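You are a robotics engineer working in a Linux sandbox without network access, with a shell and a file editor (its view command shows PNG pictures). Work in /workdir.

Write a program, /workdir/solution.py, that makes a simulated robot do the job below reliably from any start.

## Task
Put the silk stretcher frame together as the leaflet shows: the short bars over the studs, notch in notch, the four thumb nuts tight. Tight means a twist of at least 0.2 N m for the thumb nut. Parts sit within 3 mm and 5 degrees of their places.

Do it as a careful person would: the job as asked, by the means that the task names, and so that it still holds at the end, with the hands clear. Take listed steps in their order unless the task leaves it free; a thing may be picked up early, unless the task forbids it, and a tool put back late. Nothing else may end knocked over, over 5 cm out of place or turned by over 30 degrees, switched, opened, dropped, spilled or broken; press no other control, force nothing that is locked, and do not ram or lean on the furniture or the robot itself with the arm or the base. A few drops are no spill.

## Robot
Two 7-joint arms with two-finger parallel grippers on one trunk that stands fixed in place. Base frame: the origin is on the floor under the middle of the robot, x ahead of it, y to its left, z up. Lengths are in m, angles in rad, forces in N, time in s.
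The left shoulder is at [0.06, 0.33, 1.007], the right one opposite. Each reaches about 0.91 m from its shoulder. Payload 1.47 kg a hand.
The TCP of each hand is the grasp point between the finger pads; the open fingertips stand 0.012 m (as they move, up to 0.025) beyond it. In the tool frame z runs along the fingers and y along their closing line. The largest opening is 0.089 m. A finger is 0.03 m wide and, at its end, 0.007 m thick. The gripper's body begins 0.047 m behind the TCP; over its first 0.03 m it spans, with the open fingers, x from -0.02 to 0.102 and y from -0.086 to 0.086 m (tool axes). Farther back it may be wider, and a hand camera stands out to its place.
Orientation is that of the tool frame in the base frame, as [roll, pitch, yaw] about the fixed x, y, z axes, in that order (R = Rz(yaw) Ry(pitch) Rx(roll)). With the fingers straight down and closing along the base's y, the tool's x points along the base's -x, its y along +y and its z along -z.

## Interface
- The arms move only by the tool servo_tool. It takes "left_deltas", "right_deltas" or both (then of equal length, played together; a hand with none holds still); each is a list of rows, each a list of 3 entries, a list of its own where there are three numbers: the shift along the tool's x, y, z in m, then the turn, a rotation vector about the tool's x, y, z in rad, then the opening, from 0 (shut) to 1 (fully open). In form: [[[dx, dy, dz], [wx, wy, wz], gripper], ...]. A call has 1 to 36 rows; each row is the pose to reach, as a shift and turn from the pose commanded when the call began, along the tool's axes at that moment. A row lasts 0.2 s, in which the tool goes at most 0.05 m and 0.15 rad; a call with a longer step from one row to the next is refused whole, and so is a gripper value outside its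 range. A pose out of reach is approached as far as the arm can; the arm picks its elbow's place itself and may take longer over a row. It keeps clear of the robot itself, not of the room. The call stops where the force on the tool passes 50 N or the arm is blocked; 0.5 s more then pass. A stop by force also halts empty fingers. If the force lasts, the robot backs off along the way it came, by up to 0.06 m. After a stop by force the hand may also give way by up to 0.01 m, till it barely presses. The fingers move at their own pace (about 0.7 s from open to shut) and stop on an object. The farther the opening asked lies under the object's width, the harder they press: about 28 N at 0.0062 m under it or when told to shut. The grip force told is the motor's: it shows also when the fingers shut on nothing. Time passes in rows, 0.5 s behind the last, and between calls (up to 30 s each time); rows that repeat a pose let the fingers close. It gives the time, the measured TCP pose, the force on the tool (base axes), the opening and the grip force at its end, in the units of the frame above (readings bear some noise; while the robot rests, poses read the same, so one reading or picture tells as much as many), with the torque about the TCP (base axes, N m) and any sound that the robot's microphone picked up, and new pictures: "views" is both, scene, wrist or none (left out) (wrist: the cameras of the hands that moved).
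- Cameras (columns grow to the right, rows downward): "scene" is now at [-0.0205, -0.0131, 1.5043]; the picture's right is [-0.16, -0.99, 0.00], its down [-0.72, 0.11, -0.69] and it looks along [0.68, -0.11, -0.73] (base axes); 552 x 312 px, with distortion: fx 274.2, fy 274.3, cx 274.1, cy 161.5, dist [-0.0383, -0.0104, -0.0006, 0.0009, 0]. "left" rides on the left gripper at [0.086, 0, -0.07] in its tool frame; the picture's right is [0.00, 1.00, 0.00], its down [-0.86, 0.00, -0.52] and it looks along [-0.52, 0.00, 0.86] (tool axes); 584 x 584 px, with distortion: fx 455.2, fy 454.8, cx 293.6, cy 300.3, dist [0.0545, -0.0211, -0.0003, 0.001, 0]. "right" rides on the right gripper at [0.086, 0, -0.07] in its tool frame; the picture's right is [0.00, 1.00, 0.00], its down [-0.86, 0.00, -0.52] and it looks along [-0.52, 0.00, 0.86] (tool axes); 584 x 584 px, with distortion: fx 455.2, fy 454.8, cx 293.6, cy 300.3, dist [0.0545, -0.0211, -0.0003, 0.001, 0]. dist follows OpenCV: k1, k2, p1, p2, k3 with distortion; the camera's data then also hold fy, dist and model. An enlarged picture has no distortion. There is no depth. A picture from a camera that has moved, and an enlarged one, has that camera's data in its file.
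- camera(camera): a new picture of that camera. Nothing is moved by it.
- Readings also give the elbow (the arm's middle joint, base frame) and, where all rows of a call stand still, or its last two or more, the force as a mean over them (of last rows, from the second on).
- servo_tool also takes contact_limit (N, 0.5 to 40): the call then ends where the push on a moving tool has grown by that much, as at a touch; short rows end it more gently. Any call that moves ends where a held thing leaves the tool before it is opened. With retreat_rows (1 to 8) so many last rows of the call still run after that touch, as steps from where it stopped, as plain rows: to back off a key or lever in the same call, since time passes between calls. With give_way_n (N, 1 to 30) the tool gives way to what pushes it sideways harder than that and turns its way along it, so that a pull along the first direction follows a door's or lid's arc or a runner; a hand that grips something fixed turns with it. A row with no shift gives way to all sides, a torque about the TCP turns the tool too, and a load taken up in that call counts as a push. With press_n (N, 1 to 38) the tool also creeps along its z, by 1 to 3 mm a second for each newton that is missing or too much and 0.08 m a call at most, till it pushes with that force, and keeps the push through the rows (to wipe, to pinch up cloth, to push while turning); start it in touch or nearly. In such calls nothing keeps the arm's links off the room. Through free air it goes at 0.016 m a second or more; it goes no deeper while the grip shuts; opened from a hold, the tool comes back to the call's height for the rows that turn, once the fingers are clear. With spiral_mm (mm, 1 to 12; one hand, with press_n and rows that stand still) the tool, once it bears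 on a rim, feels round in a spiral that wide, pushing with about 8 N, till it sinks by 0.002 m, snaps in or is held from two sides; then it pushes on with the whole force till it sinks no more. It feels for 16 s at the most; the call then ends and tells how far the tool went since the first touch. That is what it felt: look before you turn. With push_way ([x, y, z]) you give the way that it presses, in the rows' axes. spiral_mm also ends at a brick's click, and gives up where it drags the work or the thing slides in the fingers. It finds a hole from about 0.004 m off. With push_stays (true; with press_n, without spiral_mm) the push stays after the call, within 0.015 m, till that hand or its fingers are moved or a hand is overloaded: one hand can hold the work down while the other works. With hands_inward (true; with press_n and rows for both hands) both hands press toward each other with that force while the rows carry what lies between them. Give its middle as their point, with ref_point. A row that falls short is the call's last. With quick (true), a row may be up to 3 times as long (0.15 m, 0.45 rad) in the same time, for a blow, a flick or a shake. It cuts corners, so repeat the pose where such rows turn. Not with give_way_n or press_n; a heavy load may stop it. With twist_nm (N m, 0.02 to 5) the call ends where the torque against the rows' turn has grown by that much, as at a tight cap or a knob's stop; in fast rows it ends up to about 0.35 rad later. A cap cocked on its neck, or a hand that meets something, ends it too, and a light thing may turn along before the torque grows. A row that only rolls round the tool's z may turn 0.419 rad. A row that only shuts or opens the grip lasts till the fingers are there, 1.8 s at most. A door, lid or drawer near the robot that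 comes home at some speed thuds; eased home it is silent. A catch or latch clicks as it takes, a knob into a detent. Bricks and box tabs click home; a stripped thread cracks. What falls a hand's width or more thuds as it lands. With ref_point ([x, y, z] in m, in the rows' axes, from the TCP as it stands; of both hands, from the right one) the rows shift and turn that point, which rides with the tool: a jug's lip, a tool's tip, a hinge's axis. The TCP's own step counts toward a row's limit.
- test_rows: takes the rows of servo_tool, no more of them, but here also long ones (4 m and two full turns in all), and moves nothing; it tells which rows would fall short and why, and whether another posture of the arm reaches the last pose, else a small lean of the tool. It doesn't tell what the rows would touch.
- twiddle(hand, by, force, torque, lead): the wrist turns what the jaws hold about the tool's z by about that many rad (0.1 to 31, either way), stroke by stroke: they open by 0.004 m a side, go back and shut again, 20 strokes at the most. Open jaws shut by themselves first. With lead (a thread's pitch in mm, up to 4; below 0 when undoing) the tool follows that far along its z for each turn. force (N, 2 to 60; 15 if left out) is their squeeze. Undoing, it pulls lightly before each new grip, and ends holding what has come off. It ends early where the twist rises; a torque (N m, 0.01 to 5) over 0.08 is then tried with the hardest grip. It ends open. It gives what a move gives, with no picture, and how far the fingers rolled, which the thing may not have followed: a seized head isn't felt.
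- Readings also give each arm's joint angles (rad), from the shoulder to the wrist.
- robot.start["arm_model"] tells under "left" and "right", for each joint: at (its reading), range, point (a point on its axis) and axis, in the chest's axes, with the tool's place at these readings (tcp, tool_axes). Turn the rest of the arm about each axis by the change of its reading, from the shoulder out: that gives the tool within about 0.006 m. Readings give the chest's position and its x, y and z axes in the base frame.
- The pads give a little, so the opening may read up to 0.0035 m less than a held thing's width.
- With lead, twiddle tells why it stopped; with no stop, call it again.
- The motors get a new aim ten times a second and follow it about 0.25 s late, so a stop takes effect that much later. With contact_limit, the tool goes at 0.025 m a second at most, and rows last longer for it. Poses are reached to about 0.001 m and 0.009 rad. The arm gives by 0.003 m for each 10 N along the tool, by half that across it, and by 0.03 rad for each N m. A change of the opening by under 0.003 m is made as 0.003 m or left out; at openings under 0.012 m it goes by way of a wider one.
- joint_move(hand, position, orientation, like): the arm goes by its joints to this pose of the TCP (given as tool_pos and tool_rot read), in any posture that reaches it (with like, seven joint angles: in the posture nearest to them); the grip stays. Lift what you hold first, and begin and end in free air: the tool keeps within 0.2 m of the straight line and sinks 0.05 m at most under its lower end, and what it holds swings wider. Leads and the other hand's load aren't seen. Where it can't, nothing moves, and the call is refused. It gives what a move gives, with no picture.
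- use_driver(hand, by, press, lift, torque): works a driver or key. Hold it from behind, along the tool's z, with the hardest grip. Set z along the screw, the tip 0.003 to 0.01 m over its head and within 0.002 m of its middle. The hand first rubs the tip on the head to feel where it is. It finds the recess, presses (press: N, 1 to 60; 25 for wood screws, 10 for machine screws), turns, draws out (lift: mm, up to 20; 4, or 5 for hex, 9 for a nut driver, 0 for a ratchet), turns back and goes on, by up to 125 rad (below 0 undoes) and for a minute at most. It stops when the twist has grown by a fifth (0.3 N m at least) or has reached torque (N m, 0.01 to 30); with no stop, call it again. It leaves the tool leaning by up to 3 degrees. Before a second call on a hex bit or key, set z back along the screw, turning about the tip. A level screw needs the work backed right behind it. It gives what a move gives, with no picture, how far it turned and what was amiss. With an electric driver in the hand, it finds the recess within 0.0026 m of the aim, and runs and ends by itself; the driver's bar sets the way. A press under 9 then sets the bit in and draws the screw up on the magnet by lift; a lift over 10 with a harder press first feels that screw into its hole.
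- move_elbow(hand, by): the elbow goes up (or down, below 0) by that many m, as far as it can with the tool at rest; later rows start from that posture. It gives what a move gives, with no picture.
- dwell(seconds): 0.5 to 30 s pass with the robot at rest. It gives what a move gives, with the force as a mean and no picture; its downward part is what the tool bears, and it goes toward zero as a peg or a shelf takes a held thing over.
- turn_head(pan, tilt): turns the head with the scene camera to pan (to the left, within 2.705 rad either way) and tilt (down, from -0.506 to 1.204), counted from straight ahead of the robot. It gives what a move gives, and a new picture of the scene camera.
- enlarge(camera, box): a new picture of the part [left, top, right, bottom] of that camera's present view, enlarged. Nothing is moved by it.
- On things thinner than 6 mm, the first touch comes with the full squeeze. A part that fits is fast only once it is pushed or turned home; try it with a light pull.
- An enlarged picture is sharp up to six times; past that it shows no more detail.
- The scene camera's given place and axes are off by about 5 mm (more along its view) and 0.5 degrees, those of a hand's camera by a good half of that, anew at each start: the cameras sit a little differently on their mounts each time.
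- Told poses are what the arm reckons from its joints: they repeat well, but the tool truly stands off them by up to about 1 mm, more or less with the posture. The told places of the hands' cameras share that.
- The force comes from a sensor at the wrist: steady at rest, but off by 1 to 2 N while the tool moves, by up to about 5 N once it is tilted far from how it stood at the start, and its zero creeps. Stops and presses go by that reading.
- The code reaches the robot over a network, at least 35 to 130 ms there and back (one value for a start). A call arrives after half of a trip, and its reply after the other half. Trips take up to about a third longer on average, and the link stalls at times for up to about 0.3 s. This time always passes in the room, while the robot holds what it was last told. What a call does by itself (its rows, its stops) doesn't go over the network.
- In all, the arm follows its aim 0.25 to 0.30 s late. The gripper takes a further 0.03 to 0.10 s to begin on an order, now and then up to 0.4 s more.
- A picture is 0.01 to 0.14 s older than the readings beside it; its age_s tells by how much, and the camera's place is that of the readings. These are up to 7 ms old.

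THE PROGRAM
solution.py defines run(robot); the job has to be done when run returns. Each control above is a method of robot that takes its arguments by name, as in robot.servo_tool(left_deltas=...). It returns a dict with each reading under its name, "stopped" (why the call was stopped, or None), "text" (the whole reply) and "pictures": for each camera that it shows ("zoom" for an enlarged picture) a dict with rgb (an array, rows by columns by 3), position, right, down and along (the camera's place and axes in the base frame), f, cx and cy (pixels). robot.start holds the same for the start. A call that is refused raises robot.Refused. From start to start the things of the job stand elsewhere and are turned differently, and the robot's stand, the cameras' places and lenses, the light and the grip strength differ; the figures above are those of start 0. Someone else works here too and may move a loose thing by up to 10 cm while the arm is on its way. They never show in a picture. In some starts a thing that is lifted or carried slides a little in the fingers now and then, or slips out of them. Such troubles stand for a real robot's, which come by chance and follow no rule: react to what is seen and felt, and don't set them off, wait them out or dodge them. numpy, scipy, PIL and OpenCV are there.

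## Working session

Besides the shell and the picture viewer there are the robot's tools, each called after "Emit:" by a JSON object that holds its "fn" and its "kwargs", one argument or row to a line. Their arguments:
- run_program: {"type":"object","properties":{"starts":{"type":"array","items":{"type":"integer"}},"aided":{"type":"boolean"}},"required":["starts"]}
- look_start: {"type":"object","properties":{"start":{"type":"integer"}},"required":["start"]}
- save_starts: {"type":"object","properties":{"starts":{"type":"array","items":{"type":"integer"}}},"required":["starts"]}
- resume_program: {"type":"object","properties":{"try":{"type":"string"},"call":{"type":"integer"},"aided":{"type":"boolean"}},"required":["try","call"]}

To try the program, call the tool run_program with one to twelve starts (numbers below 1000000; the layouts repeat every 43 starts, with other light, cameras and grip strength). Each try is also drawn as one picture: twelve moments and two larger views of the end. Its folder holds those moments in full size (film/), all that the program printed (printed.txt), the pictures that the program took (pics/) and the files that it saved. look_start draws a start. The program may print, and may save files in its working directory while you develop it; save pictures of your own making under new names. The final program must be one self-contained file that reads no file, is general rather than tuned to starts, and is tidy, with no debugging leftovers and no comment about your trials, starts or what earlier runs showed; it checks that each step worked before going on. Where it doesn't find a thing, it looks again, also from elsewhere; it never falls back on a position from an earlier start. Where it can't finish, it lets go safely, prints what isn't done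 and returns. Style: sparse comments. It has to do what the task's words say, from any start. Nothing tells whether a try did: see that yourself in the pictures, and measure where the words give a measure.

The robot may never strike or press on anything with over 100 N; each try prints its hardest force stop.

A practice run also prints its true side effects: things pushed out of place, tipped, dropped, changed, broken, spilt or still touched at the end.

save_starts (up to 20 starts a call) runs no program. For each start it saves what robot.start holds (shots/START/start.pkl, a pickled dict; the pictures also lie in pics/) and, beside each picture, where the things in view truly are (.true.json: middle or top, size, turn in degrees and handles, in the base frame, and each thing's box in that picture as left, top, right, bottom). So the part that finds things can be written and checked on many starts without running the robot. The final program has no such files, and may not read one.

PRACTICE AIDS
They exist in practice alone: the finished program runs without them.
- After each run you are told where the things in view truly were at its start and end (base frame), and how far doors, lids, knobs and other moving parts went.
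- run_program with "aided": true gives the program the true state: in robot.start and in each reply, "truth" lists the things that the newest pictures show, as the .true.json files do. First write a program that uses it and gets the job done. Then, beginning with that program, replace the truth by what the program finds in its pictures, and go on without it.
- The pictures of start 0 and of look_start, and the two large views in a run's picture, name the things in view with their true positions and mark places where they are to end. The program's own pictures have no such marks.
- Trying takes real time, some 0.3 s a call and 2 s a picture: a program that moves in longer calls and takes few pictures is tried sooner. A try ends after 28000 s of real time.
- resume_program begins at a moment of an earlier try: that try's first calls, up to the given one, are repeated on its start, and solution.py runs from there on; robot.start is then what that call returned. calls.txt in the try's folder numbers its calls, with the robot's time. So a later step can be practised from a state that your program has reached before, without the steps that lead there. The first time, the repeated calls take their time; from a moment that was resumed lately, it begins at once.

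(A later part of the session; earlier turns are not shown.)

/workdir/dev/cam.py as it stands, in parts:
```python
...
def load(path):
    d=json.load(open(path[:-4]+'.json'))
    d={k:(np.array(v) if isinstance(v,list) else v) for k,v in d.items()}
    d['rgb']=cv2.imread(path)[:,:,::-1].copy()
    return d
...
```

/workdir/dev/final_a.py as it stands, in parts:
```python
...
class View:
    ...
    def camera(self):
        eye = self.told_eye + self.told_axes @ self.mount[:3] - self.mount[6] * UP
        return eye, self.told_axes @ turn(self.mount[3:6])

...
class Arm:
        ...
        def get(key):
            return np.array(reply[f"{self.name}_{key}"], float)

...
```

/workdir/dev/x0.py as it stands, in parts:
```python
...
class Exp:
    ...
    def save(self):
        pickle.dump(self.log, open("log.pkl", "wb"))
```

View /workdir/runs/039_start2036/film.png

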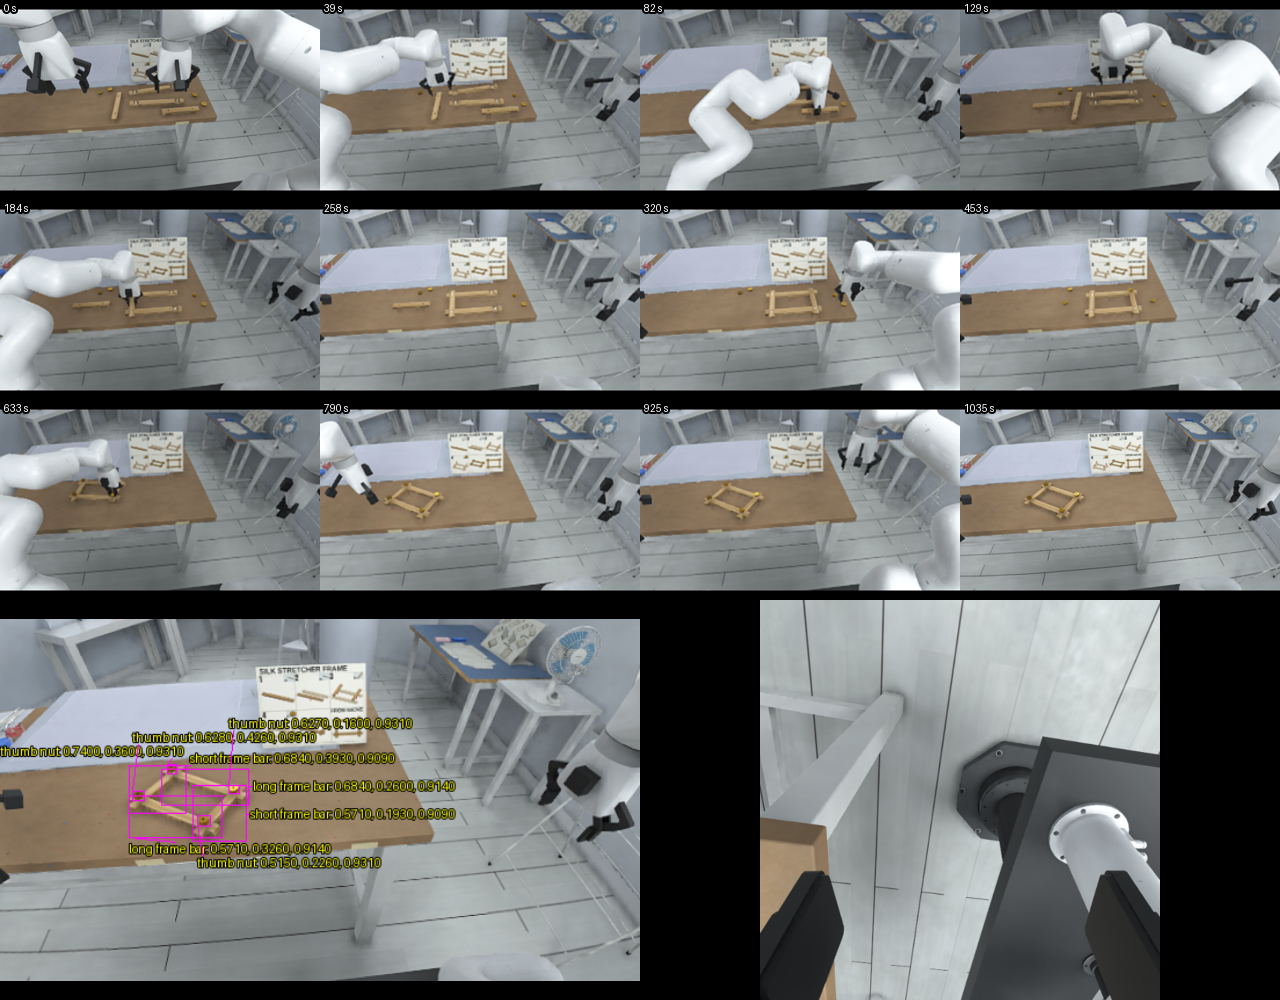

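```bash
cd /workdir && ls runs/039_start2036/pics | grep png | sed 's/.png//' | tr '\n' ' '; echo; awk '{printf "%s:%s:%s ", $1, $2, substr($4,1,3)}' runs/039_start2036/calls.txt | cut -c3000-
```

```text
000_left 000_right 000_scene 004_right 006_right 014_left 017_left 019_left 022_left 024_left 027_left 029_left 033_right 036_right 038_right 041_right 043_right 049_left 054_left 058_left 068_right 073_right 076_right 088_right 091_right 095_right 100_right 108_right 112_left 117_left 121_left 127_left 131_right 134_left 139_left 145_left 147_left 155_right 157_right 161_left 163_left 167_right 170_left 175_left 178_left 188_right 193_right 196_right 201_right 204_right 211_right 214_right 220_left 222_left 226_right 228_right 230_right 235_right 238_right 245_right 249_left 253_left 260_left 262_left 270_right 272_right 276_left 278_left 280_left 284_left 289_left 296_left 299_right 303_right 308_right 315_right 318_left 322_left 328_left 333_left 337_left 341_left 345_left 349_left 353_left 358_left 362_left 366_left 370_left 374_left 378_left 382_left 420_left 422_left 430_right 432_right 435_left 437_left 439_left 441_left 443_left 445_left 448_left 450_left 452_left 454_left 456_left 458_left 460_left 462_left 464_left 466_left 469_left 471_left 475_left 478_right 480_right 484_right 488_left 490_left 492_left 494_left 496_left 498_left 500_left 502_left 511_right 513_right 520_left 522_left 531_right 533_right 536_left 538_left 547_right 549_right 552_left 554_left 562_right 564_right 568_left 570_left 578_right 580_right 583_left 585_left 
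:ser 227:439.2:ser 228:440.4:ser 229:443.1:joi 230:444.1:ser 231:444.2:cam 232:446.5:ser 233:446.6:cam 234:453.1:ser 235:457.4:ser 236:457.5:cam 237:459.2:ser 238:459.3:cam 239:467.8:ser 240:467.9:cam 241:469.2:ser 242:471.6:ser 243:472.8:ser 244:472.9:cam 245:474.6:ser 246:475.6:ser 247:479.0:ser 248:479.1:cam 249:480.7:ser 250:481.9:ser 251:483.8:ser 252:486.2:ser 253:487.2:ser 254:488.6:ser 255:488.8:cam 256:492.9:ser 257:495.9:ser 258:496.1:cam 259:497.3:ser 260:499.8:ser 261:501.0:ser 262:501.1:cam 263:502.8:ser 264:503.8:ser 265:508.6:ser 266:508.7:cam 267:510.0:ser 268:511.3:ser 269:513.4:ser 270:515.8:ser 271:516.9:ser 272:518.3:ser 273:518.4:cam 274:522.7:ser 275:527.3:ser 276:527.4:cam 277:528.7:ser 278:531.1:ser 279:532.3:ser 280:532.5:cam 281:534.1:ser 282:535.2:ser 283:541.0:ser 284:543.0:ser 285:543.1:cam 286:544.6:ser 287:545.8:ser 288:547.6:ser 289:548.7:ser 290:548.8:cam 291:549.9:ser 292:551.5:ser 293:552.5:ser 294:552.6:cam 295:553.7:ser 296:555.5:ser 297:556.5:ser 298:556.6:cam 299:557.7:ser 300:559.6:ser 301:560.9:ser 302:561.2:cam 303:562.2:ser 304:564.0:ser 305:565.0:ser 306:565.1:cam 307:566.2:ser 308:568.0:ser 309:569.0:ser 310:569.1:cam 311:570.2:ser 312:571.9:ser 313:572.9:ser 314:573.0:cam 315:574.1:ser 316:575.9:ser 317:576.9:ser 318:577.0:cam 319:578.1:ser 320:579.8:ser 321:580.8:ser 322:581.0:cam 323:582.1:ser 324:583.9:ser 325:584.9:ser 326:585.0:cam 327:586.2:ser 328:588.0:ser 329:589.0:ser 330:589.1:cam 331:590.2:ser 332:592.0:ser 333:593.1:ser 334:593.2:cam 335:594.3:ser 336:596.1:ser 337:597.1:ser 338:597.2:cam 339:598.3:ser 340:600.0:ser 341:601.3:ser 342:604.9:ser 343:606.1:ser 344:607.5:ser 345:608.8:ser 346:611.6:ser 347:612.9:ser 348:614.2:ser 349:615.4:ser 350:617.5:ser 351:618.7:ser 352:620.0:ser 353:621.4:ser 354:624.4:ser 355:625.6:ser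 356:626.8:ser 357:628.0:ser 358:631.0:ser 359:632.2:ser 360:633.3:ser 361:634.5:ser 362:636.5:ser 363:637.8:ser 364:638.9:ser 365:640.2:ser 366:641.4:ser 367:642.6:ser 368:643.7:ser 369:644.9:ser 370:646.5:ser 371:647.5:ser 372:649.2:ser 373:653.6:ser 374:653.7:cam 375:656.0:ser 376:656.1:cam 377:661.0:ser 378:666.2:ser 379:670.6:ser 380:671.8:ser 381:674.2:joi 382:675.3:ser 383:675.4:cam 384:677.7:ser 385:677.8:cam 386:683.7:ser 387:687.5:ser 388:687.6:cam 389:689.5:ser 390:689.6:cam 391:694.2:ser 392:694.3:cam 393:696.2:ser 394:696.4:cam 395:701.9:ser 396:702.0:cam 397:703.8:ser 398:704.0:cam 399:710.5:ser 400:710.6:cam 401:712.9:ser 402:713.0:cam 403:720.1:ser 404:720.2:cam 405:721.9:ser 406:722.0:cam 407:726.5:ser 408:726.6:cam 409:728.3:ser 410:728.4:cam 411:732.8:ser 412:732.9:cam 413:734.6:ser 414:734.7:cam 415:740.0:ser 416:740.1:cam 417:742.2:ser 418:742.3:cam 419:748.5:ser 420:748.6:cam 421:750.9:ser 422:751.0:cam 423:756.3:ser 424:761.3:ser 425:762.5:ser 426:762.6:cam 427:765.1:ser 428:769.7:ser 429:769.9:cam 430:772.1:ser 431:772.2:cam 432:777.5:ser 433:782.5:ser 434:783.8:ser 435:783.9:cam 436:787.5:ser 437:789.8:ser 438:789.9:cam 439:792.5:ser 440:792.6:cam 441:797.6:ser 442:797.8:cam 443:799.8:ser 444:799.9:cam 445:806.6:ser 446:806.7:cam 447:808.6:ser 448:808.7:cam 449:814.1:ser 450:814.2:cam 451:816.2:ser 452:816.4:cam 453:821.6:ser 454:825.9:ser 455:826.9:ser 456:829.4:joi 457:832.7:ser 458:838.4:ser 459:838.5:cam 460:840.7:ser 461:840.8:cam 462:845.7:ser 463:850.9:ser 464:855.4:ser 465:856.6:ser 466:859.3:joi 467:860.3:ser 468:860.4:cam 469:862.6:ser 470:862.8:cam 471:867.9:ser 472:872.8:ser 473:873.9:ser 474:877.2:joi 475:880.4:ser 476:886.8:ser 477:887.0:cam 478:889.2:ser 479:889.4:cam 480:894.2:ser 481:898.4:ser 482:898.5:cam 483:900.8:ser 484:900.9:cam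 485:906.1:ser 486:910.7:ser 487:911.7:ser 488:915.2:joi 489:918.9:ser 490:924.5:ser 491:924.7:cam 492:926.9:ser 493:927.0:cam 494:931.9:ser 495:936.1:ser 496:936.3:cam 497:938.5:ser 498:938.6:cam 499:943.8:ser 500:948.6:ser 501:949.7:ser 502:953.3:joi 503:956.6:ser 504:962.3:ser 505:962.4:cam 506:964.6:ser 507:964.7:cam 508:969.6:ser 509:973.8:ser 510:973.9:cam 511:976.2:ser 512:976.3:cam 513:981.5:ser 514:986.0:ser 515:987.2:ser 516:990.7:joi 517:994.0:ser 518:999.6:ser 519:999.8:cam 520:1002.0:ser 521:1002.1:cam 522:1007.0:ser 523:1011.2:ser 524:1011.3:cam 525:1013.6:ser 526:1013.7:cam 527:1018.9:ser 528:1023.5:ser 529:1024.6:ser 530:1027.3:joi 531:1030.5:ser 532:1035.0:ser 
```

```bash
cd /workdir && python - <<'EOF'
from PIL import Image, ImageDraw
names = "322_left 328_left 333_left 337_left 341_left 345_left 358_left 370_left 382_left 420_left 422_left 430_right".split()
m = Image.new('RGB', (480*4, 480*3))
for k, n in enumerate(names):
    im = Image.open(f'/workdir/runs/039_start2036/pics/{n}.png').convert('RGB').resize((480, 480))
    ImageDraw.Draw(im).text((5, 5), n, fill=(255, 0, 255))
    m.paste(im, (480*(k%4), 480*(k//4)))
m.save('/workdir/dev/m.png')
EOF
cat src/z_dev.py
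```

```text
import pickle, time as _time
np.set_printoptions(precision=2, suppress=True, linewidth=250)
_DEV = {"job": None, "n": 0, "setbacks": 0, "t0": _time.time()}
MAX_SETBACKS = 14
FAULTS = {}
SKIP_TIGHTEN = False
_RESUME, _RESURVEY = None, False


def note(*words):
    job = _DEV["job"]
    t = max(arm.reply["time_s"] for arm in job.arms) if job else 0
    with open("notes.txt", "a") as f:
        print(f"{t:6.1f} c{_DEV.get('calls', 0)}", *words, file=f)


def shares(edges):
    return "/".join("-" if s is None else f"{s:.2f}" for s in map(edges.support, range(2 if edges.part.kind == "nut" else 6)))


def keep(picture, arm):
    _DEV["n"] += 1
    name = f"v{_DEV['n']:03d}"
    job = _DEV["job"]
    cv2.imwrite(name + ".png", np.asarray(picture["rgb"])[..., ::-1])
    pickle.dump(dict({k: v for k, v in picture.items() if k != "rgb"}, mount=arm.mount.copy(), arm=arm.name, pos=arm.pos, yaw=arm.yaw,
                     parts=[(p.kind, p.state.copy()) for p in job.parts]), open(name + ".pkl", "wb"))
    return name


class _Counting:
    def __init__(self, robot):
        self._robot = robot

    def __getattr__(self, name):
        thing = getattr(self._robot, name)
        if name in ("start", "Refused"):
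            return thing

        def call(**kw):
            _DEV["calls"] = _DEV.get("calls", 0) + 1
            reply = thing(**kw)
            truth = reply.get("truth") or ()
            for item in truth.get("things", ()) if isinstance(truth, dict) else truth:
                if "centre" in item:
                    _DEV.setdefault("truth", {})[item["name"][0], tuple(np.round(item["centre"], 3))] = item
            for line in reply.get("text", "").splitlines():
                if "sound" in line or "heard" in line or "thud" in line or "crack" in line:
                    note("SOUND", line)
            if reply.get("stopped") and "by as much as was asked" not in reply["stopped"] and "torque grew" not in reply["stopped"]:
                note("STOPPED", reply["stopped"])
            return reply
        return call


def dev_start(job, robot):
    _DEV["job"] = job
    for arm in job.arms:
        arm.robot = _Counting(robot)
    if _RESUME:
        import base64, zlib
        d = pickle.loads(zlib.decompress(base64.b64decode(_RESUME)))
        _DEV["calls"] = d["calls"]
        _DEV["resumed"] = not _RESURVEY
        for arm, state in zip(job.arms, d["arms"]):
            arm.__dict__.update(state)
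        job.board = Board.__new__(Board)
        job.board.__dict__.update(d["board"])
        job.parts = [Part(k, s[:3], *s[3:]) for k, s in d["parts"]]
        job.tight = [job.parts[i] for i in d["tight"]]
        for arm in job.arms:
            arm.read(robot.start)
        job.site = d["site"] and Site(*d["site"])
        job.planner = Planner(job.arms, job.board) if d["site"] else None


def dev_truth(job):
    truth = _DEV.pop("truth", {})
    if truth:
        note("truth", *[f"{t['name'][0]}{np.round((np.array(t['centre']) - [0, 0, 0.9]) * 1e3).astype(int).tolist()}y{t['yaw']:.0f}t{t['tilt']}"
                        for t in sorted(truth.values(), key=lambda t: t["name"]) if "bar" in t["name"] or "nut" in t["name"]])


_carry = Job.carry


def _faulty_carry(self, arm, target, yaw, aside=0.0):
    """Test only: lets the part fall over another one."""
    rng = _DEV.setdefault("rng", np.random.default_rng(int(abs(arm.pos[0]) * 1e6)))
    kind = arm.load.kind
    if FAULTS.get(kind, 0) > 0 and not is_askew(arm.load) and rng.random() < 0.6:
        others = [p for p in without(self.parts, arm.load) if arm.spare_reach(p.pos + TRAVEL * UP) > 0.04 and (kind != "nut" or p.kind != "nut")]
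        if others:
            FAULTS[kind] -= 1
            other = others[rng.integers(len(others))]
            point = other.point(rng.uniform(-1, 1) * HALF_LENGTH[other.kind] * 0.9, rng.uniform(-0.022, 0.022))
            point[0] = np.clip(point[0], self.board.front + 0.06, self.board.front + 0.2)
            if arm.spare_reach(point + TRAVEL * UP) < 0.01:
                point = other.pos
            if self.board.margin(point[None]) < 0.06:
                FAULTS[kind] += 1
                return _carry(self, arm, target, yaw, aside)
            yaw = arm.yaw_for(point, rng.uniform(-1.6, 1.6))
            if kind != "nut" and other.kind != "nut" and rng.random() < 0.6:
                yaw += wrap(other.yaw + rng.uniform(-0.15, 0.15) - yaw, np.pi)
            self.travel(arm, [*point[:2], TRAVEL], yaw)
            note("FAULT", kind, arm.load.state * 1e3)
            arm.load, arm.opening = None, 0.06
            arm.servo([arm.row()] * 3)
            arm.set_opening(0.0)
            raise Setback(f"injected drop of a {kind} {FAULTS[kind]}")
    return _carry(self, arm, target, yaw, aside)


Job.carry = _faulty_carry


def dev_resumed():
    return _DEV.pop("resumed", False)


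def dev_mark(job):
    _DEV.pop("truth", None)
    d = dict(calls=_DEV.get("calls", 0), board={k: np.float32(v) if np.ndim(v) else v for k, v in job.board.__dict__.items()},
             arms=[{k: v for k, v in arm.__dict__.items() if k not in ("robot", "reply", "load")} for arm in job.arms],
             parts=[(p.kind, p.state.copy()) for p in job.parts], tight=[i for i, p in enumerate(job.parts) if p in job.tight],
             site=job.site and tuple(job.site.centre[:2]))
    pickle.dump(d, open(f"state_{d['calls']}.pkl", "wb"))
    note("mark")


def dev_setback(job, setback):
    note("SETBACK", setback)
    if not isinstance(setback, Setback):
        import traceback
        note("SETBACK trace", traceback.format_exc())
    _DEV["setbacks"] += 1
    if _DEV["setbacks"] > MAX_SETBACKS:
        raise SystemExit("too many setbacks")
```

View /workdir/dev/m.png

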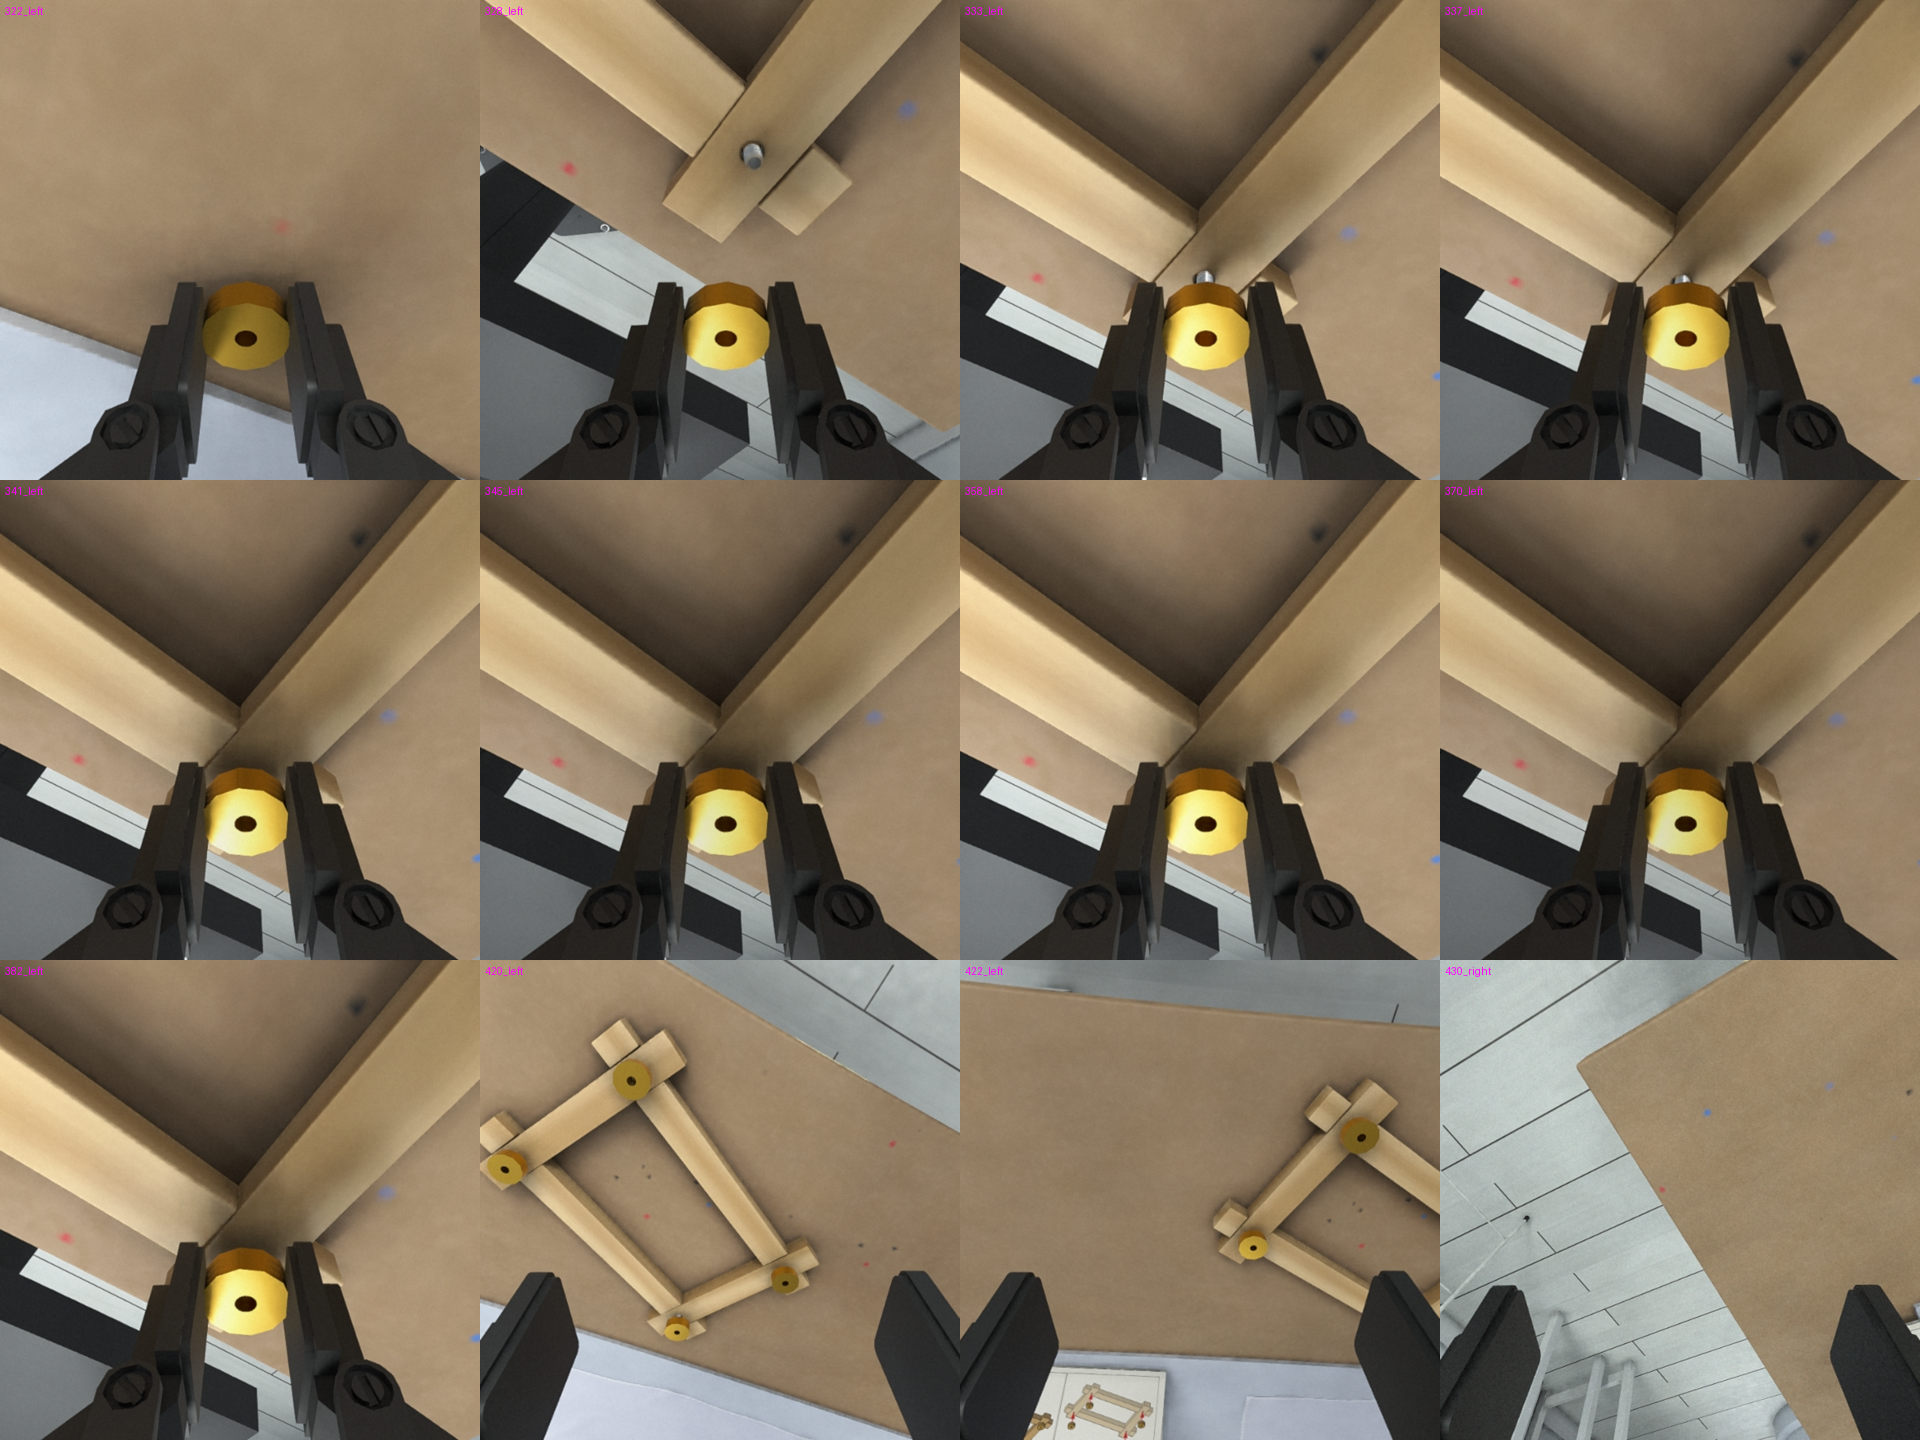

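```bash
cd /workdir && cat > solution.py <<'EOF'
import numpy as np
def show(tag, r):
    print(tag, r["time_s"], r["left_tool_pos"], r["left_tool_rot"], "F", r["left_force"], "T", r["left_torque"], r["left_width"], r["left_grip_force"], r["stopped"])
def truth(r):
    t = r.get("truth") or ()
    for item in t.get("things", ()) if isinstance(t, dict) else t:
        if "centre" in item and ("nut" in item["name"] or "bar" in item["name"]):
            print("   ", item["name"], item["centre"], item["yaw"], item["tilt"])
def run(robot):
    show("start", robot.start)
    r = robot.camera(camera="left"); truth(r); print(r["pictures"]["left"]["position"])
    show("dwell", robot.dwell(seconds=0.5))
    for k in range(5):
        r = robot.servo_tool(left_deltas=[[[0, 0, -0.002], [0, 0, 0], 0.0]] * 3, views="wrist")
        show("up", r); truth(r)
EOF
python - <<'EOF'
import json
for n in (322, 328, 333, 337, 341, 345, 349):
    d = json.load(open(f'/workdir/runs/039_start2036/pics/{n}_left.json'))
    print(n, d['position'], d['along'])
EOF
```

```text
322 [0.6288, 0.1696, 1.0013] [0.4497, 0.2602, -0.8544]
328 [0.5368, -0.1196, 1.0478] [-0.4074, -0.3245, -0.8536]
333 [0.5762, -0.1002, 1.0342] [-0.4072, -0.3242, -0.8538]
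337 [0.577, -0.1007, 1.0342] [-0.4027, -0.3202, -0.8575]
341 [0.5772, -0.0997, 1.0343] [-0.4088, -0.3219, -0.8539]
345 [0.5752, -0.0987, 1.0319] [-0.4043, -0.326, -0.8546]
349 [0.5746, -0.1004, 1.0315] [-0.4012, -0.3277, -0.8554]
```

Emit:
{"fn": "resume_program", "kwargs": {
  "try": "039_start2036",
  "call": 296,
  "aided": true
}}

```text
start 2036: the program ran to its end; ended at 563 s after 7 calls; force stops 0; side effects: frame nut is still touched; picture: runs/040_start2036/film.png
truly, at the start (base frame, m): long frame bar middle [0.673, -0.054, 0.914], turned -83.0 degrees; long frame bar middle [0.565, -0.062, 0.914], turned -92.0 degrees; short frame bar middle [0.565, 0.157, 0.909], turned -3.0 degrees; short frame bar middle [0.494, -0.181, 0.909], turned -90.0 degrees; thumb nut middle [0.679, 0.269, 0.907], turned 113.0 degrees; thumb nut middle [0.525, -0.319, 0.907], turned 141.0 degrees; thumb nut middle [0.702, 0.212, 0.907], turned -93.0 degrees; thumb nut middle [0.603, -0.29, 0.907], turned -76.0 degrees
truly, at the end (base frame, m): long frame bar middle [0.636, -0.039, 0.914], turned -90.0 degrees; long frame bar middle [0.507, -0.041, 0.921], turned -90.0 degrees; short frame bar middle [0.572, 0.075, 0.91], turned 1.0 degrees; short frame bar middle [0.571, -0.155, 0.917], turned -179.0 degrees; thumb nut middle [0.508, 0.075, 0.933], turned 102.0 degrees; thumb nut middle [0.506, -0.155, 0.944], turned 107.0 degrees; frame leaflet middle [0.849, -0.1, 1.02], turned -90.0 degrees
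3, -2.2] T [-0.14, 0.0, 0.03] 0.0252 28.0 None
up 558.0 [0.5087, -0.1533, 0.9597] [3.138, 0.0, 0.674] F [0.2, 0.2, -2.4] T [-0.17, 0.05, 0.02] 0.0252 28.2 None
    long frame bar [0.637, -0.039, 0.914] -90.0 0
    long frame bar [0.507, -0.04, 0.917] -90.0 1
    short frame bar [0.572, 0.075, 0.91] 0.0 1
    short frame bar [0.572, -0.154, 0.912] -179.0 2
    thumb nut [0.637, 0.076, 0.931] 49.0 0
    thumb nut [0.507, 0.075, 0.932] 103.0 1
    thumb nut [0.507, -0.155, 0.936] 107.0 1
    thumb nut [0.636, -0.154, 0.931] -137.0 0
up 559.2 [0.5083, -0.1534, 0.9618] [3.138, 0.0, 0.674] F [0.4, -0.3, -1.8] T [-0.07, 0.06, 0.0] 0.0252 28.1 None
    long frame bar [0.637, -0.039, 0.914] -90.0 0
    long frame bar [0.507, -0.041, 0.918] -90.0 1
    short frame bar [0.572, 0.075, 0.91] 1.0 1
    short frame bar [0.571, -0.155, 0.914] -179.0 3
    thumb nut [0.637, 0.076, 0.931] 49.0 0
    thumb nut [0.507, 0.075, 0.932] 102.0 1
    thumb nut [0.506, -0.155, 0.938] 107.0 1
    thumb nut [0.636, -0.154, 0.931] -137.0 0
up 560.4 [0.5085, -0.1536, 0.9635] [3.136, 0.0, 0.674] F [0.0, 0.0, -2.3] T [-0.16, -0.03, 0.03] 0.0252 27.9 None
    long frame bar [0.637, -0.039, 0.914] -90.0 0
    long frame bar [0.507, -0.041, 0.919] -90.0 2
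    short frame bar [0.572, 0.075, 0.91] 1.0 2
    short frame bar [0.572, -0.155, 0.915] -179.0 3
    thumb nut [0.637, 0.076, 0.931] 49.0 0
    thumb nut [0.507, 0.074, 0.932] 102.0 2
    thumb nut [0.506, -0.155, 0.94] 107.0 2
    thumb nut [0.636, -0.154, 0.931] -137.0 0
up 561.7 [0.5084, -0.1534, 0.9656] [3.136, 0.0, 0.674] F [0.9, -0.2, -2.5] T [-0.11, 0.01, 0.01] 0.0252 27.3 None
    long frame bar [0.636, -0.039, 0.914] -90.0 0
    long frame bar [0.507, -0.041, 0.92] -90.0 2
    short frame bar [0.572, 0.075, 0.91] 1.0 2
    short frame bar [0.571, -0.155, 0.916] -179.0 4
    thumb nut [0.637, 0.076, 0.931] 49.0 0
    thumb nut [0.507, 0.075, 0.932] 102.0 2
    thumb nut [0.506, -0.155, 0.942] 107.0 2
    thumb nut [0.636, -0.154, 0.931] -137.0 0
up 562.9 [0.5089, -0.153, 0.9677] [3.136, 0.001, 0.674] F [-0.3, -0.4, -2.6] T [-0.16, -0.01, 0.03] 0.0252 28.4 None
    long frame bar [0.636, -0.039, 0.914] -90.0 0
    long frame bar [0.507, -0.041, 0.921] -90.0 3
    short frame bar [0.572, 0.075, 0.91] 1.0 3
    short frame bar [0.571, -0.155, 0.917] -179.0 5
    thumb nut [0.637, 0.076, 0.931] 49.0 0
    thumb nut [0.508, 0.075, 0.933] 102.0 3
    thumb nut [0.506, -0.155, 0.944] 107.0 3
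    thumb nut [0.636, -0.154, 0.931] -137.0 0
```

```bash
cd /workdir && head -20 runs/040_start2036/printed.txt; cat > solution.py <<'EOF'
import numpy as np
def show(tag, r):
    print(tag, r["time_s"], r["left_tool_pos"], r["left_tool_rot"], "F", r["left_force"], "T", r["left_torque"], r["left_width"], r["left_grip_force"], r["stopped"])
def truth(r):
    t = r.get("truth") or ()
    for item in t.get("things", ()) if isinstance(t, dict) else t:
        if "centre" in item and "nut" in item["name"] and item["centre"][0] < 0.55 and item["centre"][1] < 0:
            print("   ", item["name"], item["centre"], item["yaw"], item["tilt"])
def run(robot):
    show("start", robot.start)
    r = robot.camera(camera="left"); truth(r); print(r["pictures"]["left"]["position"])
    show("dwell", robot.dwell(seconds=0.5))
    for k in range(6):
        r = robot.servo_tool(left_deltas=[[[0, 0, 0.001], [0, 0, 0], 0.0]] * 3, views="wrist")
        show("down", r); truth(r)
        if r["left_force"][2] > 12:
            break
EOF
grep -h "feel nut" runs/037_*/notes.txt | cut -c1-170 | head -60
```

```text
start 555.5 [0.5086, -0.1539, 0.9571] [3.138, 0.001, 0.674] F [0.1, -0.1, -2.4] T [-0.17, 0.02, 0.03] 0.0252 27.6 stopped in row 6 (left hand): the force on the tool changed by as much as was asked; the commanded pose now lies on the row's line, as far along as the tool got
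    long frame bar [0.637, -0.039, 0.914] -90.0 0
    long frame bar [0.507, -0.041, 0.916] -90.0 2
    short frame bar [0.572, 0.075, 0.91] 1.0 1
    short frame bar [0.572, -0.155, 0.911] -179.0 1
    thumb nut [0.637, 0.076, 0.931] 49.0 0
    thumb nut [0.506, 0.074, 0.932] 103.0 2
    thumb nut [0.506, -0.156, 0.934] 107.0 2
    thumb nut [0.636, -0.154, 0.931] -137.0 0
[ 0.5761 -0.0999  1.0275]
dwell 556.7 [0.5085, -0.1532, 0.9578] [3.138, 0.001, 0.674] F [-0.4, -0.3, -2.2] T [-0.14, 0.0, 0.03] 0.0252 28.0 None
up 558.0 [0.5087, -0.1533, 0.9597] [3.138, 0.0, 0.674] F [0.2, 0.2, -2.4] T [-0.17, 0.05, 0.02] 0.0252 28.2 None
    long frame bar [0.637, -0.039, 0.914] -90.0 0
    long frame bar [0.507, -0.04, 0.917] -90.0 1
    short frame bar [0.572, 0.075, 0.91] 0.0 1
    short frame bar [0.572, -0.154, 0.912] -179.0 2
    thumb nut [0.637, 0.076, 0.931] 49.0 0
    thumb nut [0.507, 0.075, 0.932] 103.0 1
    thumb nut [0.507, -0.155, 0.936] 107.0 1
    thumb nut [0.636, -0.154, 0.931] -137.0 0
 275.2 c157 feel nut [0. 0.] [-0.08 -0.42  0.72] [0.0, 0.3, -1.6]
 300.6 c173 feel nut [0. 0.] [ 0.    0.01 -0.12] [0.0, 0.0, 0.2]
 327.8 c190 feel nut [0. 0.] [ 0.45 -0.13  1.4 ] [0.4, 0.0, 0.0]
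 352.7 c206 feel nut [0. 0.] [-0.15 -0.07  0.21] [0.5, -0.2, 0.6]
 271.7 c154 feel nut [0. 0.] [ 0.18 -0.25 -0.25] [0.4, -0.3, 0.8]
 298.7 c171 feel nut [0. 0.] [0.17 0.2  0.11] [0.6, 0.2, -0.3]
 334.5 c191 feel nut [0. 0.] [ 0.16 -0.48 -0.24] [0.5, 0.6, -0.2]
 361.2 c207 feel nut [0. 0.] [ 0.11 -0.17  0.32] [0.4, -0.1, 0.1]
 230.1 c130 feel nut [0. 0.] [0.41 0.2  0.76] [0.1, 0.2, 0.6]
 253.7 c146 feel nut [0. 0.] [0.53 0.2  0.68] [0.0, 0.3, 0.8]
 289.3 c165 feel nut [0. 0.] [ 0.27 -0.19  0.68] [-0.2, 0.1, 0.7]
 313.8 c181 feel nut [0. 0.] [ 0.27 -0.19  0.61] [-0.1, 0.0, 0.6]
 317.4 c170 feel nut [0. 0.] [0.45 0.09 0.28] [-0.2, 0.4, 0.6]
 409.4 c217 feel nut [0. 0.] [ 0.19 -0.54  2.01] [-0.1, -0.1, -0.2]
 413.4 c221 feel nut [1.3 0. ] [1.04 0.13 2.05] [0.2, 0.1, -0.2]
 417.5 c225 feel nut [0.65 1.13] [0.29 1.18 1.05] [0.4, -0.1, 0.5]
 499.2 c267 feel nut [0. 0.] [0.04 0.4  0.14] [-0.2, -0.2, 0.6]
 593.6 c317 feel nut [0. 0.] [-0.26  0.33  0.75] [-0.2, -0.1, 0.7]
 422.1 c216 feel nut [0. 0.] [0.3  0.21 0.15] [-0.2, 0.4, 0.6]
 448.1 c233 feel nut [0. 0.] [-0.05 -0.37  0.19] [-0.2, 0.4, -0.4]
 539.2 c279 feel nut [0. 0.] [ 0.54  0.   -0.03] [-0.2, 1.1, 0.4]
 598.8 c312 feel nut [0. 0.] [ 0.15 -0.09  0.13] [0.5, 0.7, 0.7]
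 301.3 c171 feel nut [0. 0.] [-0.07 -0.04 -0.05] [-0.4, -0.2, 0.4]
 331.4 c189 feel nut [0. 0.] [ 0.18 -0.48  0.56] [0.2, -0.3, 0.5]
 367.9 c209 feel nut [0. 0.] [0.6  0.34 2.2 ] [-1.1, 0.1, -2.4]
 371.9 c213 feel nut [1.3 0. ] [ 1.86 -0.29  1.34] [-1.3, -0.4, -0.5]
 516.5 c284 feel nut [0. 0.] [-0.07 -0.27  0.16] [0.2, -0.4, 0.1]
 290.7 c165 feel nut [0. 0.] [ 0.08 -0.11  0.84] [0.5, -0.2, -0.2]
 372.4 c208 feel nut [0. 0.] [ 0.38 -0.08  0.23] [0.3, 0.1, 0.1]
 395.5 c224 feel nut [0. 0.] [-0.22 -0.15  1.66] [-0.1, 0.5, -2.0]
 458.4 c258 feel nut [0. 0.] [0.31 0.02 1.24] [0.3, -0.1, -0.4]
 256.4 c132 feel nut [0. 0.] [ 0.01 -0.32 -0.11] [0.6, 0.2, 0.3]
 287.3 c150 feel nut [0. 0.] [0.58 0.27 1.8 ] [0.3, 0.1, -0.3]
 317.3 c167 feel nut [0. 0.] [ 0.15 -0.44  0.86] [0.0, -0.1, 0.1]
 345.4 c184 feel nut [0. 0.] [0.12 0.08 0.59] [0.6, -0.6, 0.2]
 248.4 c133 feel nut [0. 0.] [ 0.29 -0.27  0.41] [0.5, 0.8, -0.2]
 274.4 c149 feel nut [0. 0.] [-0.45  0.12  0.56] [0.3, 0.2, 0.4]
 304.5 c167 feel nut [0. 0.] [-0.17  0.08  0.6 ] [-0.6, 0.4, 0.7]
 330.5 c184 feel nut [0. 0.] [0.37 0.08 0.44] [-0.5, -0.1, 0.4]
 266.3 c149 feel nut [0. 0.] [ 0.22 -0.23  0.92] [-0.3, -0.2, 0.6]
 301.5 c168 feel nut [0. 0.] [ 0.21 -0.48  0.75] [0.2, 0.0, 1.0]
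 328.0 c185 feel nut [0. 0.] [-0.35 -0.07  0.68] [0.3, -0.3, 0.7]
 358.4 c203 feel nut [0. 0.] [-0.12  0.22  0.25] [0.5, -0.1, 0.0]
 437.8 c218 feel nut [0. 0.] [ 0.17 -0.16  0.17] [-0.4, 0.9, 0.9]
 527.1 c263 feel nut [0. 0.] [ 0.2  -0.08  0.57] [0.6, -0.5, 1.0]
 618.7 c306 feel nut [0. 0.] [0.09 0.29 0.02] [1.2, -0.8, 0.4]
 808.4 c395 feel nut [0. 0.] [ 0.63 -0.18  0.23] [1.3, 0.1, 0.8]
 409.0 c215 feel nut [0. 0.] [-0.02  0.17  0.17] [-0.5, 0.3, -0.2]
 433.8 c231 feel nut [0. 0.] [0.33 0.03 0.35] [-0.4, 0.1, 0.2]
 462.1 c248 feel nut [0. 0.] [-0.33 -0.23 -0.06] [0.6, -0.2, 0.5]
 486.9 c264 feel nut [0. 0.] [0.16 0.07 0.36] [0.1, -0.4, 0.7]
```

Emit:
{"fn": "resume_program", "kwargs": {
  "try": "039_start2036",
  "call": 288,
  "aided": true
}}

```text
start 2036: the program ran to its end; ended at 558 s after 8 calls; force stops 0; side effects: frame nut is still touched; picture: runs/041_start2036/film.png
truly, at the start (base frame, m): long frame bar middle [0.673, -0.054, 0.914], turned -83.0 degrees; long frame bar middle [0.565, -0.062, 0.914], turned -92.0 degrees; short frame bar middle [0.565, 0.157, 0.909], turned -3.0 degrees; short frame bar middle [0.494, -0.181, 0.909], turned -90.0 degrees; thumb nut middle [0.679, 0.269, 0.907], turned 113.0 degrees; thumb nut middle [0.525, -0.319, 0.907], turned 141.0 degrees; thumb nut middle [0.702, 0.212, 0.907], turned -93.0 degrees; thumb nut middle [0.603, -0.29, 0.907], turned -76.0 degrees
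truly, at the end (base frame, m): long frame bar middle [0.637, -0.039, 0.914], turned -90.0 degrees; long frame bar middle [0.507, -0.04, 0.914], turned -90.0 degrees; short frame bar middle [0.571, 0.076, 0.909], turned 0.0 degrees; short frame bar middle [0.572, -0.154, 0.909], turned -180.0 degrees; thumb nut middle [0.507, 0.075, 0.931], turned 103.0 degrees; thumb nut middle [0.508, -0.155, 0.931], turned 97.0 degrees; frame leaflet middle [0.849, -0.1, 1.02], turned -90.0 degrees
start 547.6 [0.5081, -0.1547, 0.9573] [3.142, 0.005, 0.674] F [-0.3, -0.4, 0.3] T [0.03, 0.05, 0.01] 0.0264 27.6 stopped in row 6 (left hand): the force on the tool changed by as much as was asked; the commanded pose now lies on the row's line, as far along as the tool got
    thumb nut [0.507, -0.155, 0.934] 96.0 0
[ 0.5761 -0.1009  1.0272]
dwell 548.9 [0.5084, -0.1547, 0.9574] [3.142, 0.005, 0.674] F [0.0, -0.3, 0.0] T [0.02, 0.03, 0.01] 0.0264 27.8 None
down 550.9 [0.5086, -0.1545, 0.9569] [3.14, 0.005, 0.672] F [0.3, 0.2, -1.7] T [-0.03, 0.02, -0.02] 0.026 27.7 None
    thumb nut [0.508, -0.155, 0.933] 97.0 0
down 552.1 [0.5084, -0.1548, 0.9564] [3.14, 0.003, 0.672] F [0.1, -0.4, -1.7] T [0.04, 0.0, -0.01] 0.026 28.1 None
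    thumb nut [0.508, -0.155, 0.933] 97.0 0
down 553.4 [0.5084, -0.1552, 0.9551] [3.14, 0.003, 0.672] F [0.3, -0.6, -1.6] T [0.01, -0.02, -0.01] 0.026 27.5 None
    thumb nut [0.508, -0.155, 0.931] 97.0 0
down 555.4 [0.5084, -0.1543, 0.9549] [3.14, 0.003, 0.672] F [-0.2, 0.1, 1.7] T [0.04, 0.01, -0.01] 0.026 27.5 None
    thumb nut [0.508, -0.155, 0.931] 97.0 0
down 556.6 [0.5084, -0.1543, 0.9549] [3.14, 0.003, 0.672] F [-0.2, 0.2, 3.3] T [0.07, 0.05, -0.01] 0.026 28.0 None
    thumb nut [0.508, -0.155, 0.931] 97.0 0
down 557.8 [0.5085, -0.1543, 0.9549] [3.14, 0.003, 0.672] F [-0.7, 0.4, 4.6] T [0.1, 0.03, -0.01] 0.026 28.0 None
    thumb nut [0.508, -0.155, 0.931] 97.0 0
```

```bash
cd /workdir && cp dev/final_a.py solution.py && python - <<'EOF'
import glob, re, numpy as np
for kind in ("nut", "short"):
    first, later = [], []
    for f in sorted(glob.glob('runs/03[2-7]_*/notes.txt')):
        for line in open(f):
            if f"feel {kind}" in line:
                a = [np.array(x.replace(',', ' ').split(), float) for x in re.findall(r'\[([^\]]*)\]', line)]
                (later if a[0].any() else first).append((a[1][2], a[2][2], f.split('/')[1], line.split()[1]))
    g = np.array([x[0] for x in first])
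    print(kind, len(g), np.histogram(g, [-9, -3, -2, -1, 0, 0.5, 1, 1.5, 2, 2.5, 3, 4, 5, 99])[0])
    print(' first>1.9', [x for x in first if x[0] > 1.9])
    print(' later', later)
EOF
grep -n "def feel_onto_studs" -A16 src/e_job.py | head -3; grep -n "self.joints, self.torque" src/c_arm.py; cat dev/ed.py
```

```text
nut 164 [ 0  0  0 14 69 47  7  9 13  3  2  0  0]
 first>1.9 [(np.float64(2.1), np.float64(-1.8), '032_start26', 'c428'), (np.float64(3.15), np.float64(-0.6), '032_start30', 'c651'), (np.float64(2.36), np.float64(-0.3), '032_start35', 'c285'), (np.float64(2.06), np.float64(-0.2), '032_start37', 'c310'), (np.float64(2.71), np.float64(-1.7), '033_start41', 'c142'), (np.float64(2.04), np.float64(-1.5), '033_start41', 'c197'), (np.float64(2.02), np.float64(-0.1), '033_start42', 'c238'), (np.float64(2.89), np.float64(-0.4), '033_start42', 'c260'), (np.float64(2.11), np.float64(-0.5), '033_start55', 'c130'), (np.float64(2.41), np.float64(-1.5), '033_start68', 'c238'), (np.float64(2.46), np.float64(0.0), '033_start68', 'c277'), (np.float64(2.28), np.float64(0.0), '033_start79', 'c235'), (np.float64(2.21), np.float64(-0.4), '034_start43', 'c165'), (np.float64(2.96), np.float64(0.3), '034_start45', 'c223'), (np.float64(1.99), np.float64(-1.6), '034_start47', 'c142'), (np.float64(3.06), np.float64(0.2), '034_start49', 'c195'), (np.float64(2.28), np.float64(-1.7), '034_start50', 'c184'), (np.float64(2.01), np.float64(-0.2), '037_start59', 'c217'), (np.float64(2.2), np.float64(-2.4), '037_start62', 'c209')]
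 later [(np.float64(0.61), np.float64(-0.1), '032_start26', 'c432'), (np.float64(3.35), np.float64(-0.8), '032_start30', 'c655'), (np.float64(2.76), np.float64(-0.4), '032_start30', 'c659'), (np.float64(0.96), np.float64(0.2), '032_start30', 'c663'), (np.float64(2.69), np.float64(-0.3), '032_start35', 'c289'), (np.float64(4.35), np.float64(-0.2), '032_start35', 'c293'), (np.float64(3.1), np.float64(0.3), '032_start35', 'c297'), (np.float64(2.31), np.float64(-0.1), '032_start35', 'c301'), (np.float64(0.48), np.float64(-0.2), '032_start35', 'c305'), (np.float64(2.26), np.float64(-0.3), '032_start37', 'c314'), (np.float64(2.35), np.float64(-0.2), '032_start37', 'c318'), (np.float64(2.65), np.float64(-0.1), '032_start37', 'c322'), (np.float64(2.32), np.float64(0.0), '032_start37', 'c326'), (np.float64(1.69), np.float64(-1.7), '032_start37', 'c330'), (np.float64(1.41), np.float64(0.3), '033_start41', 'c146'), (np.float64(0.38), np.float64(0.3), '033_start41', 'c201'), (np.float64(0.69), np.float64(-0.1), '033_start42', 'c242'), (np.float64(1.77), np.float64(-2.0), '033_start42', 'c264'), (np.float64(0.11), np.float64(0.4), '033_start55', 'c134'), (np.float64(0.99), np.float64(0.3), '033_start68', 'c242'), (np.float64(3.49), np.float64(0.3), '033_start68', 'c281'), (np.float64(0.26), np.float64(0.4), '033_start68', 'c285'), (np.float64(2.57), np.float64(-0.2), '033_start79', 'c239'), (np.float64(2.79), np.float64(0.3), '033_start79', 'c243'), (np.float64(1.7), np.float64(-1.4), '033_start79', 'c247'), (np.float64(1.78), np.float64(-0.5), '034_start43', 'c169'), (np.float64(0.54), np.float64(0.5), '034_start45', 'c227'), (np.float64(3.44), np.float64(0.0), '034_start49', 'c199'), (np.float64(0.96), np.float64(0.3), '034_start49', 'c203'), (np.float64(0.45), np.float64(0.2), '034_start50',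 'c188'), (np.float64(2.05), np.float64(-0.2), '037_start59', 'c221'), (np.float64(1.05), np.float64(0.5), '037_start59', 'c225'), (np.float64(1.34), np.float64(-0.5), '037_start62', 'c213')]
short 87 [ 0  0  0 46 35  2  0  1  0  0  3  0  0]
 first>1.9 [(np.float64(3.59), np.float64(1.0), '033_start75', 'c178'), (np.float64(3.95), np.float64(0.3), '033_start81', 'c150'), (np.float64(3.9), np.float64(1.5), '037_start60', 'c132')]
 later [(np.float64(16.43), np.float64(-0.2), '033_start75', 'c182'), (np.float64(-0.27), np.float64(0.8), '033_start75', 'c186'), (np.float64(0.31), np.float64(0.1), '037_start60', 'c136')]
411:    def feel_onto_studs(self, arm, target, above, force):
412-        """Lowers the held part, trying places round the aim till it sinks over the studs."""
413-        for offset in (np.zeros(3), *ring(0.0013, 6), *(ring(0.0026, 7) if target.kind == "nut" else ())):
25:        self.joints, self.torque, self.width = get("joint angles"), get("torque"), float(get("width"))
def sub(path,old,new):
    s=open(path).read(); assert s.count(old)==1,(path,old,s.count(old)); open(path,'w').write(s.replace(old,new))
H,V,A,P,J,Z=('src/a_head.py','src/b_vision.py','src/c_arm.py','src/d_plan.py','src/e_job.py','src/z_dev.py')
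def cut(path,a,b,new):
    s=open(path).read(); i=s.index(a); j=s.index(b,i); open(path,'w').write(s[:i]+new+s[j:])
```

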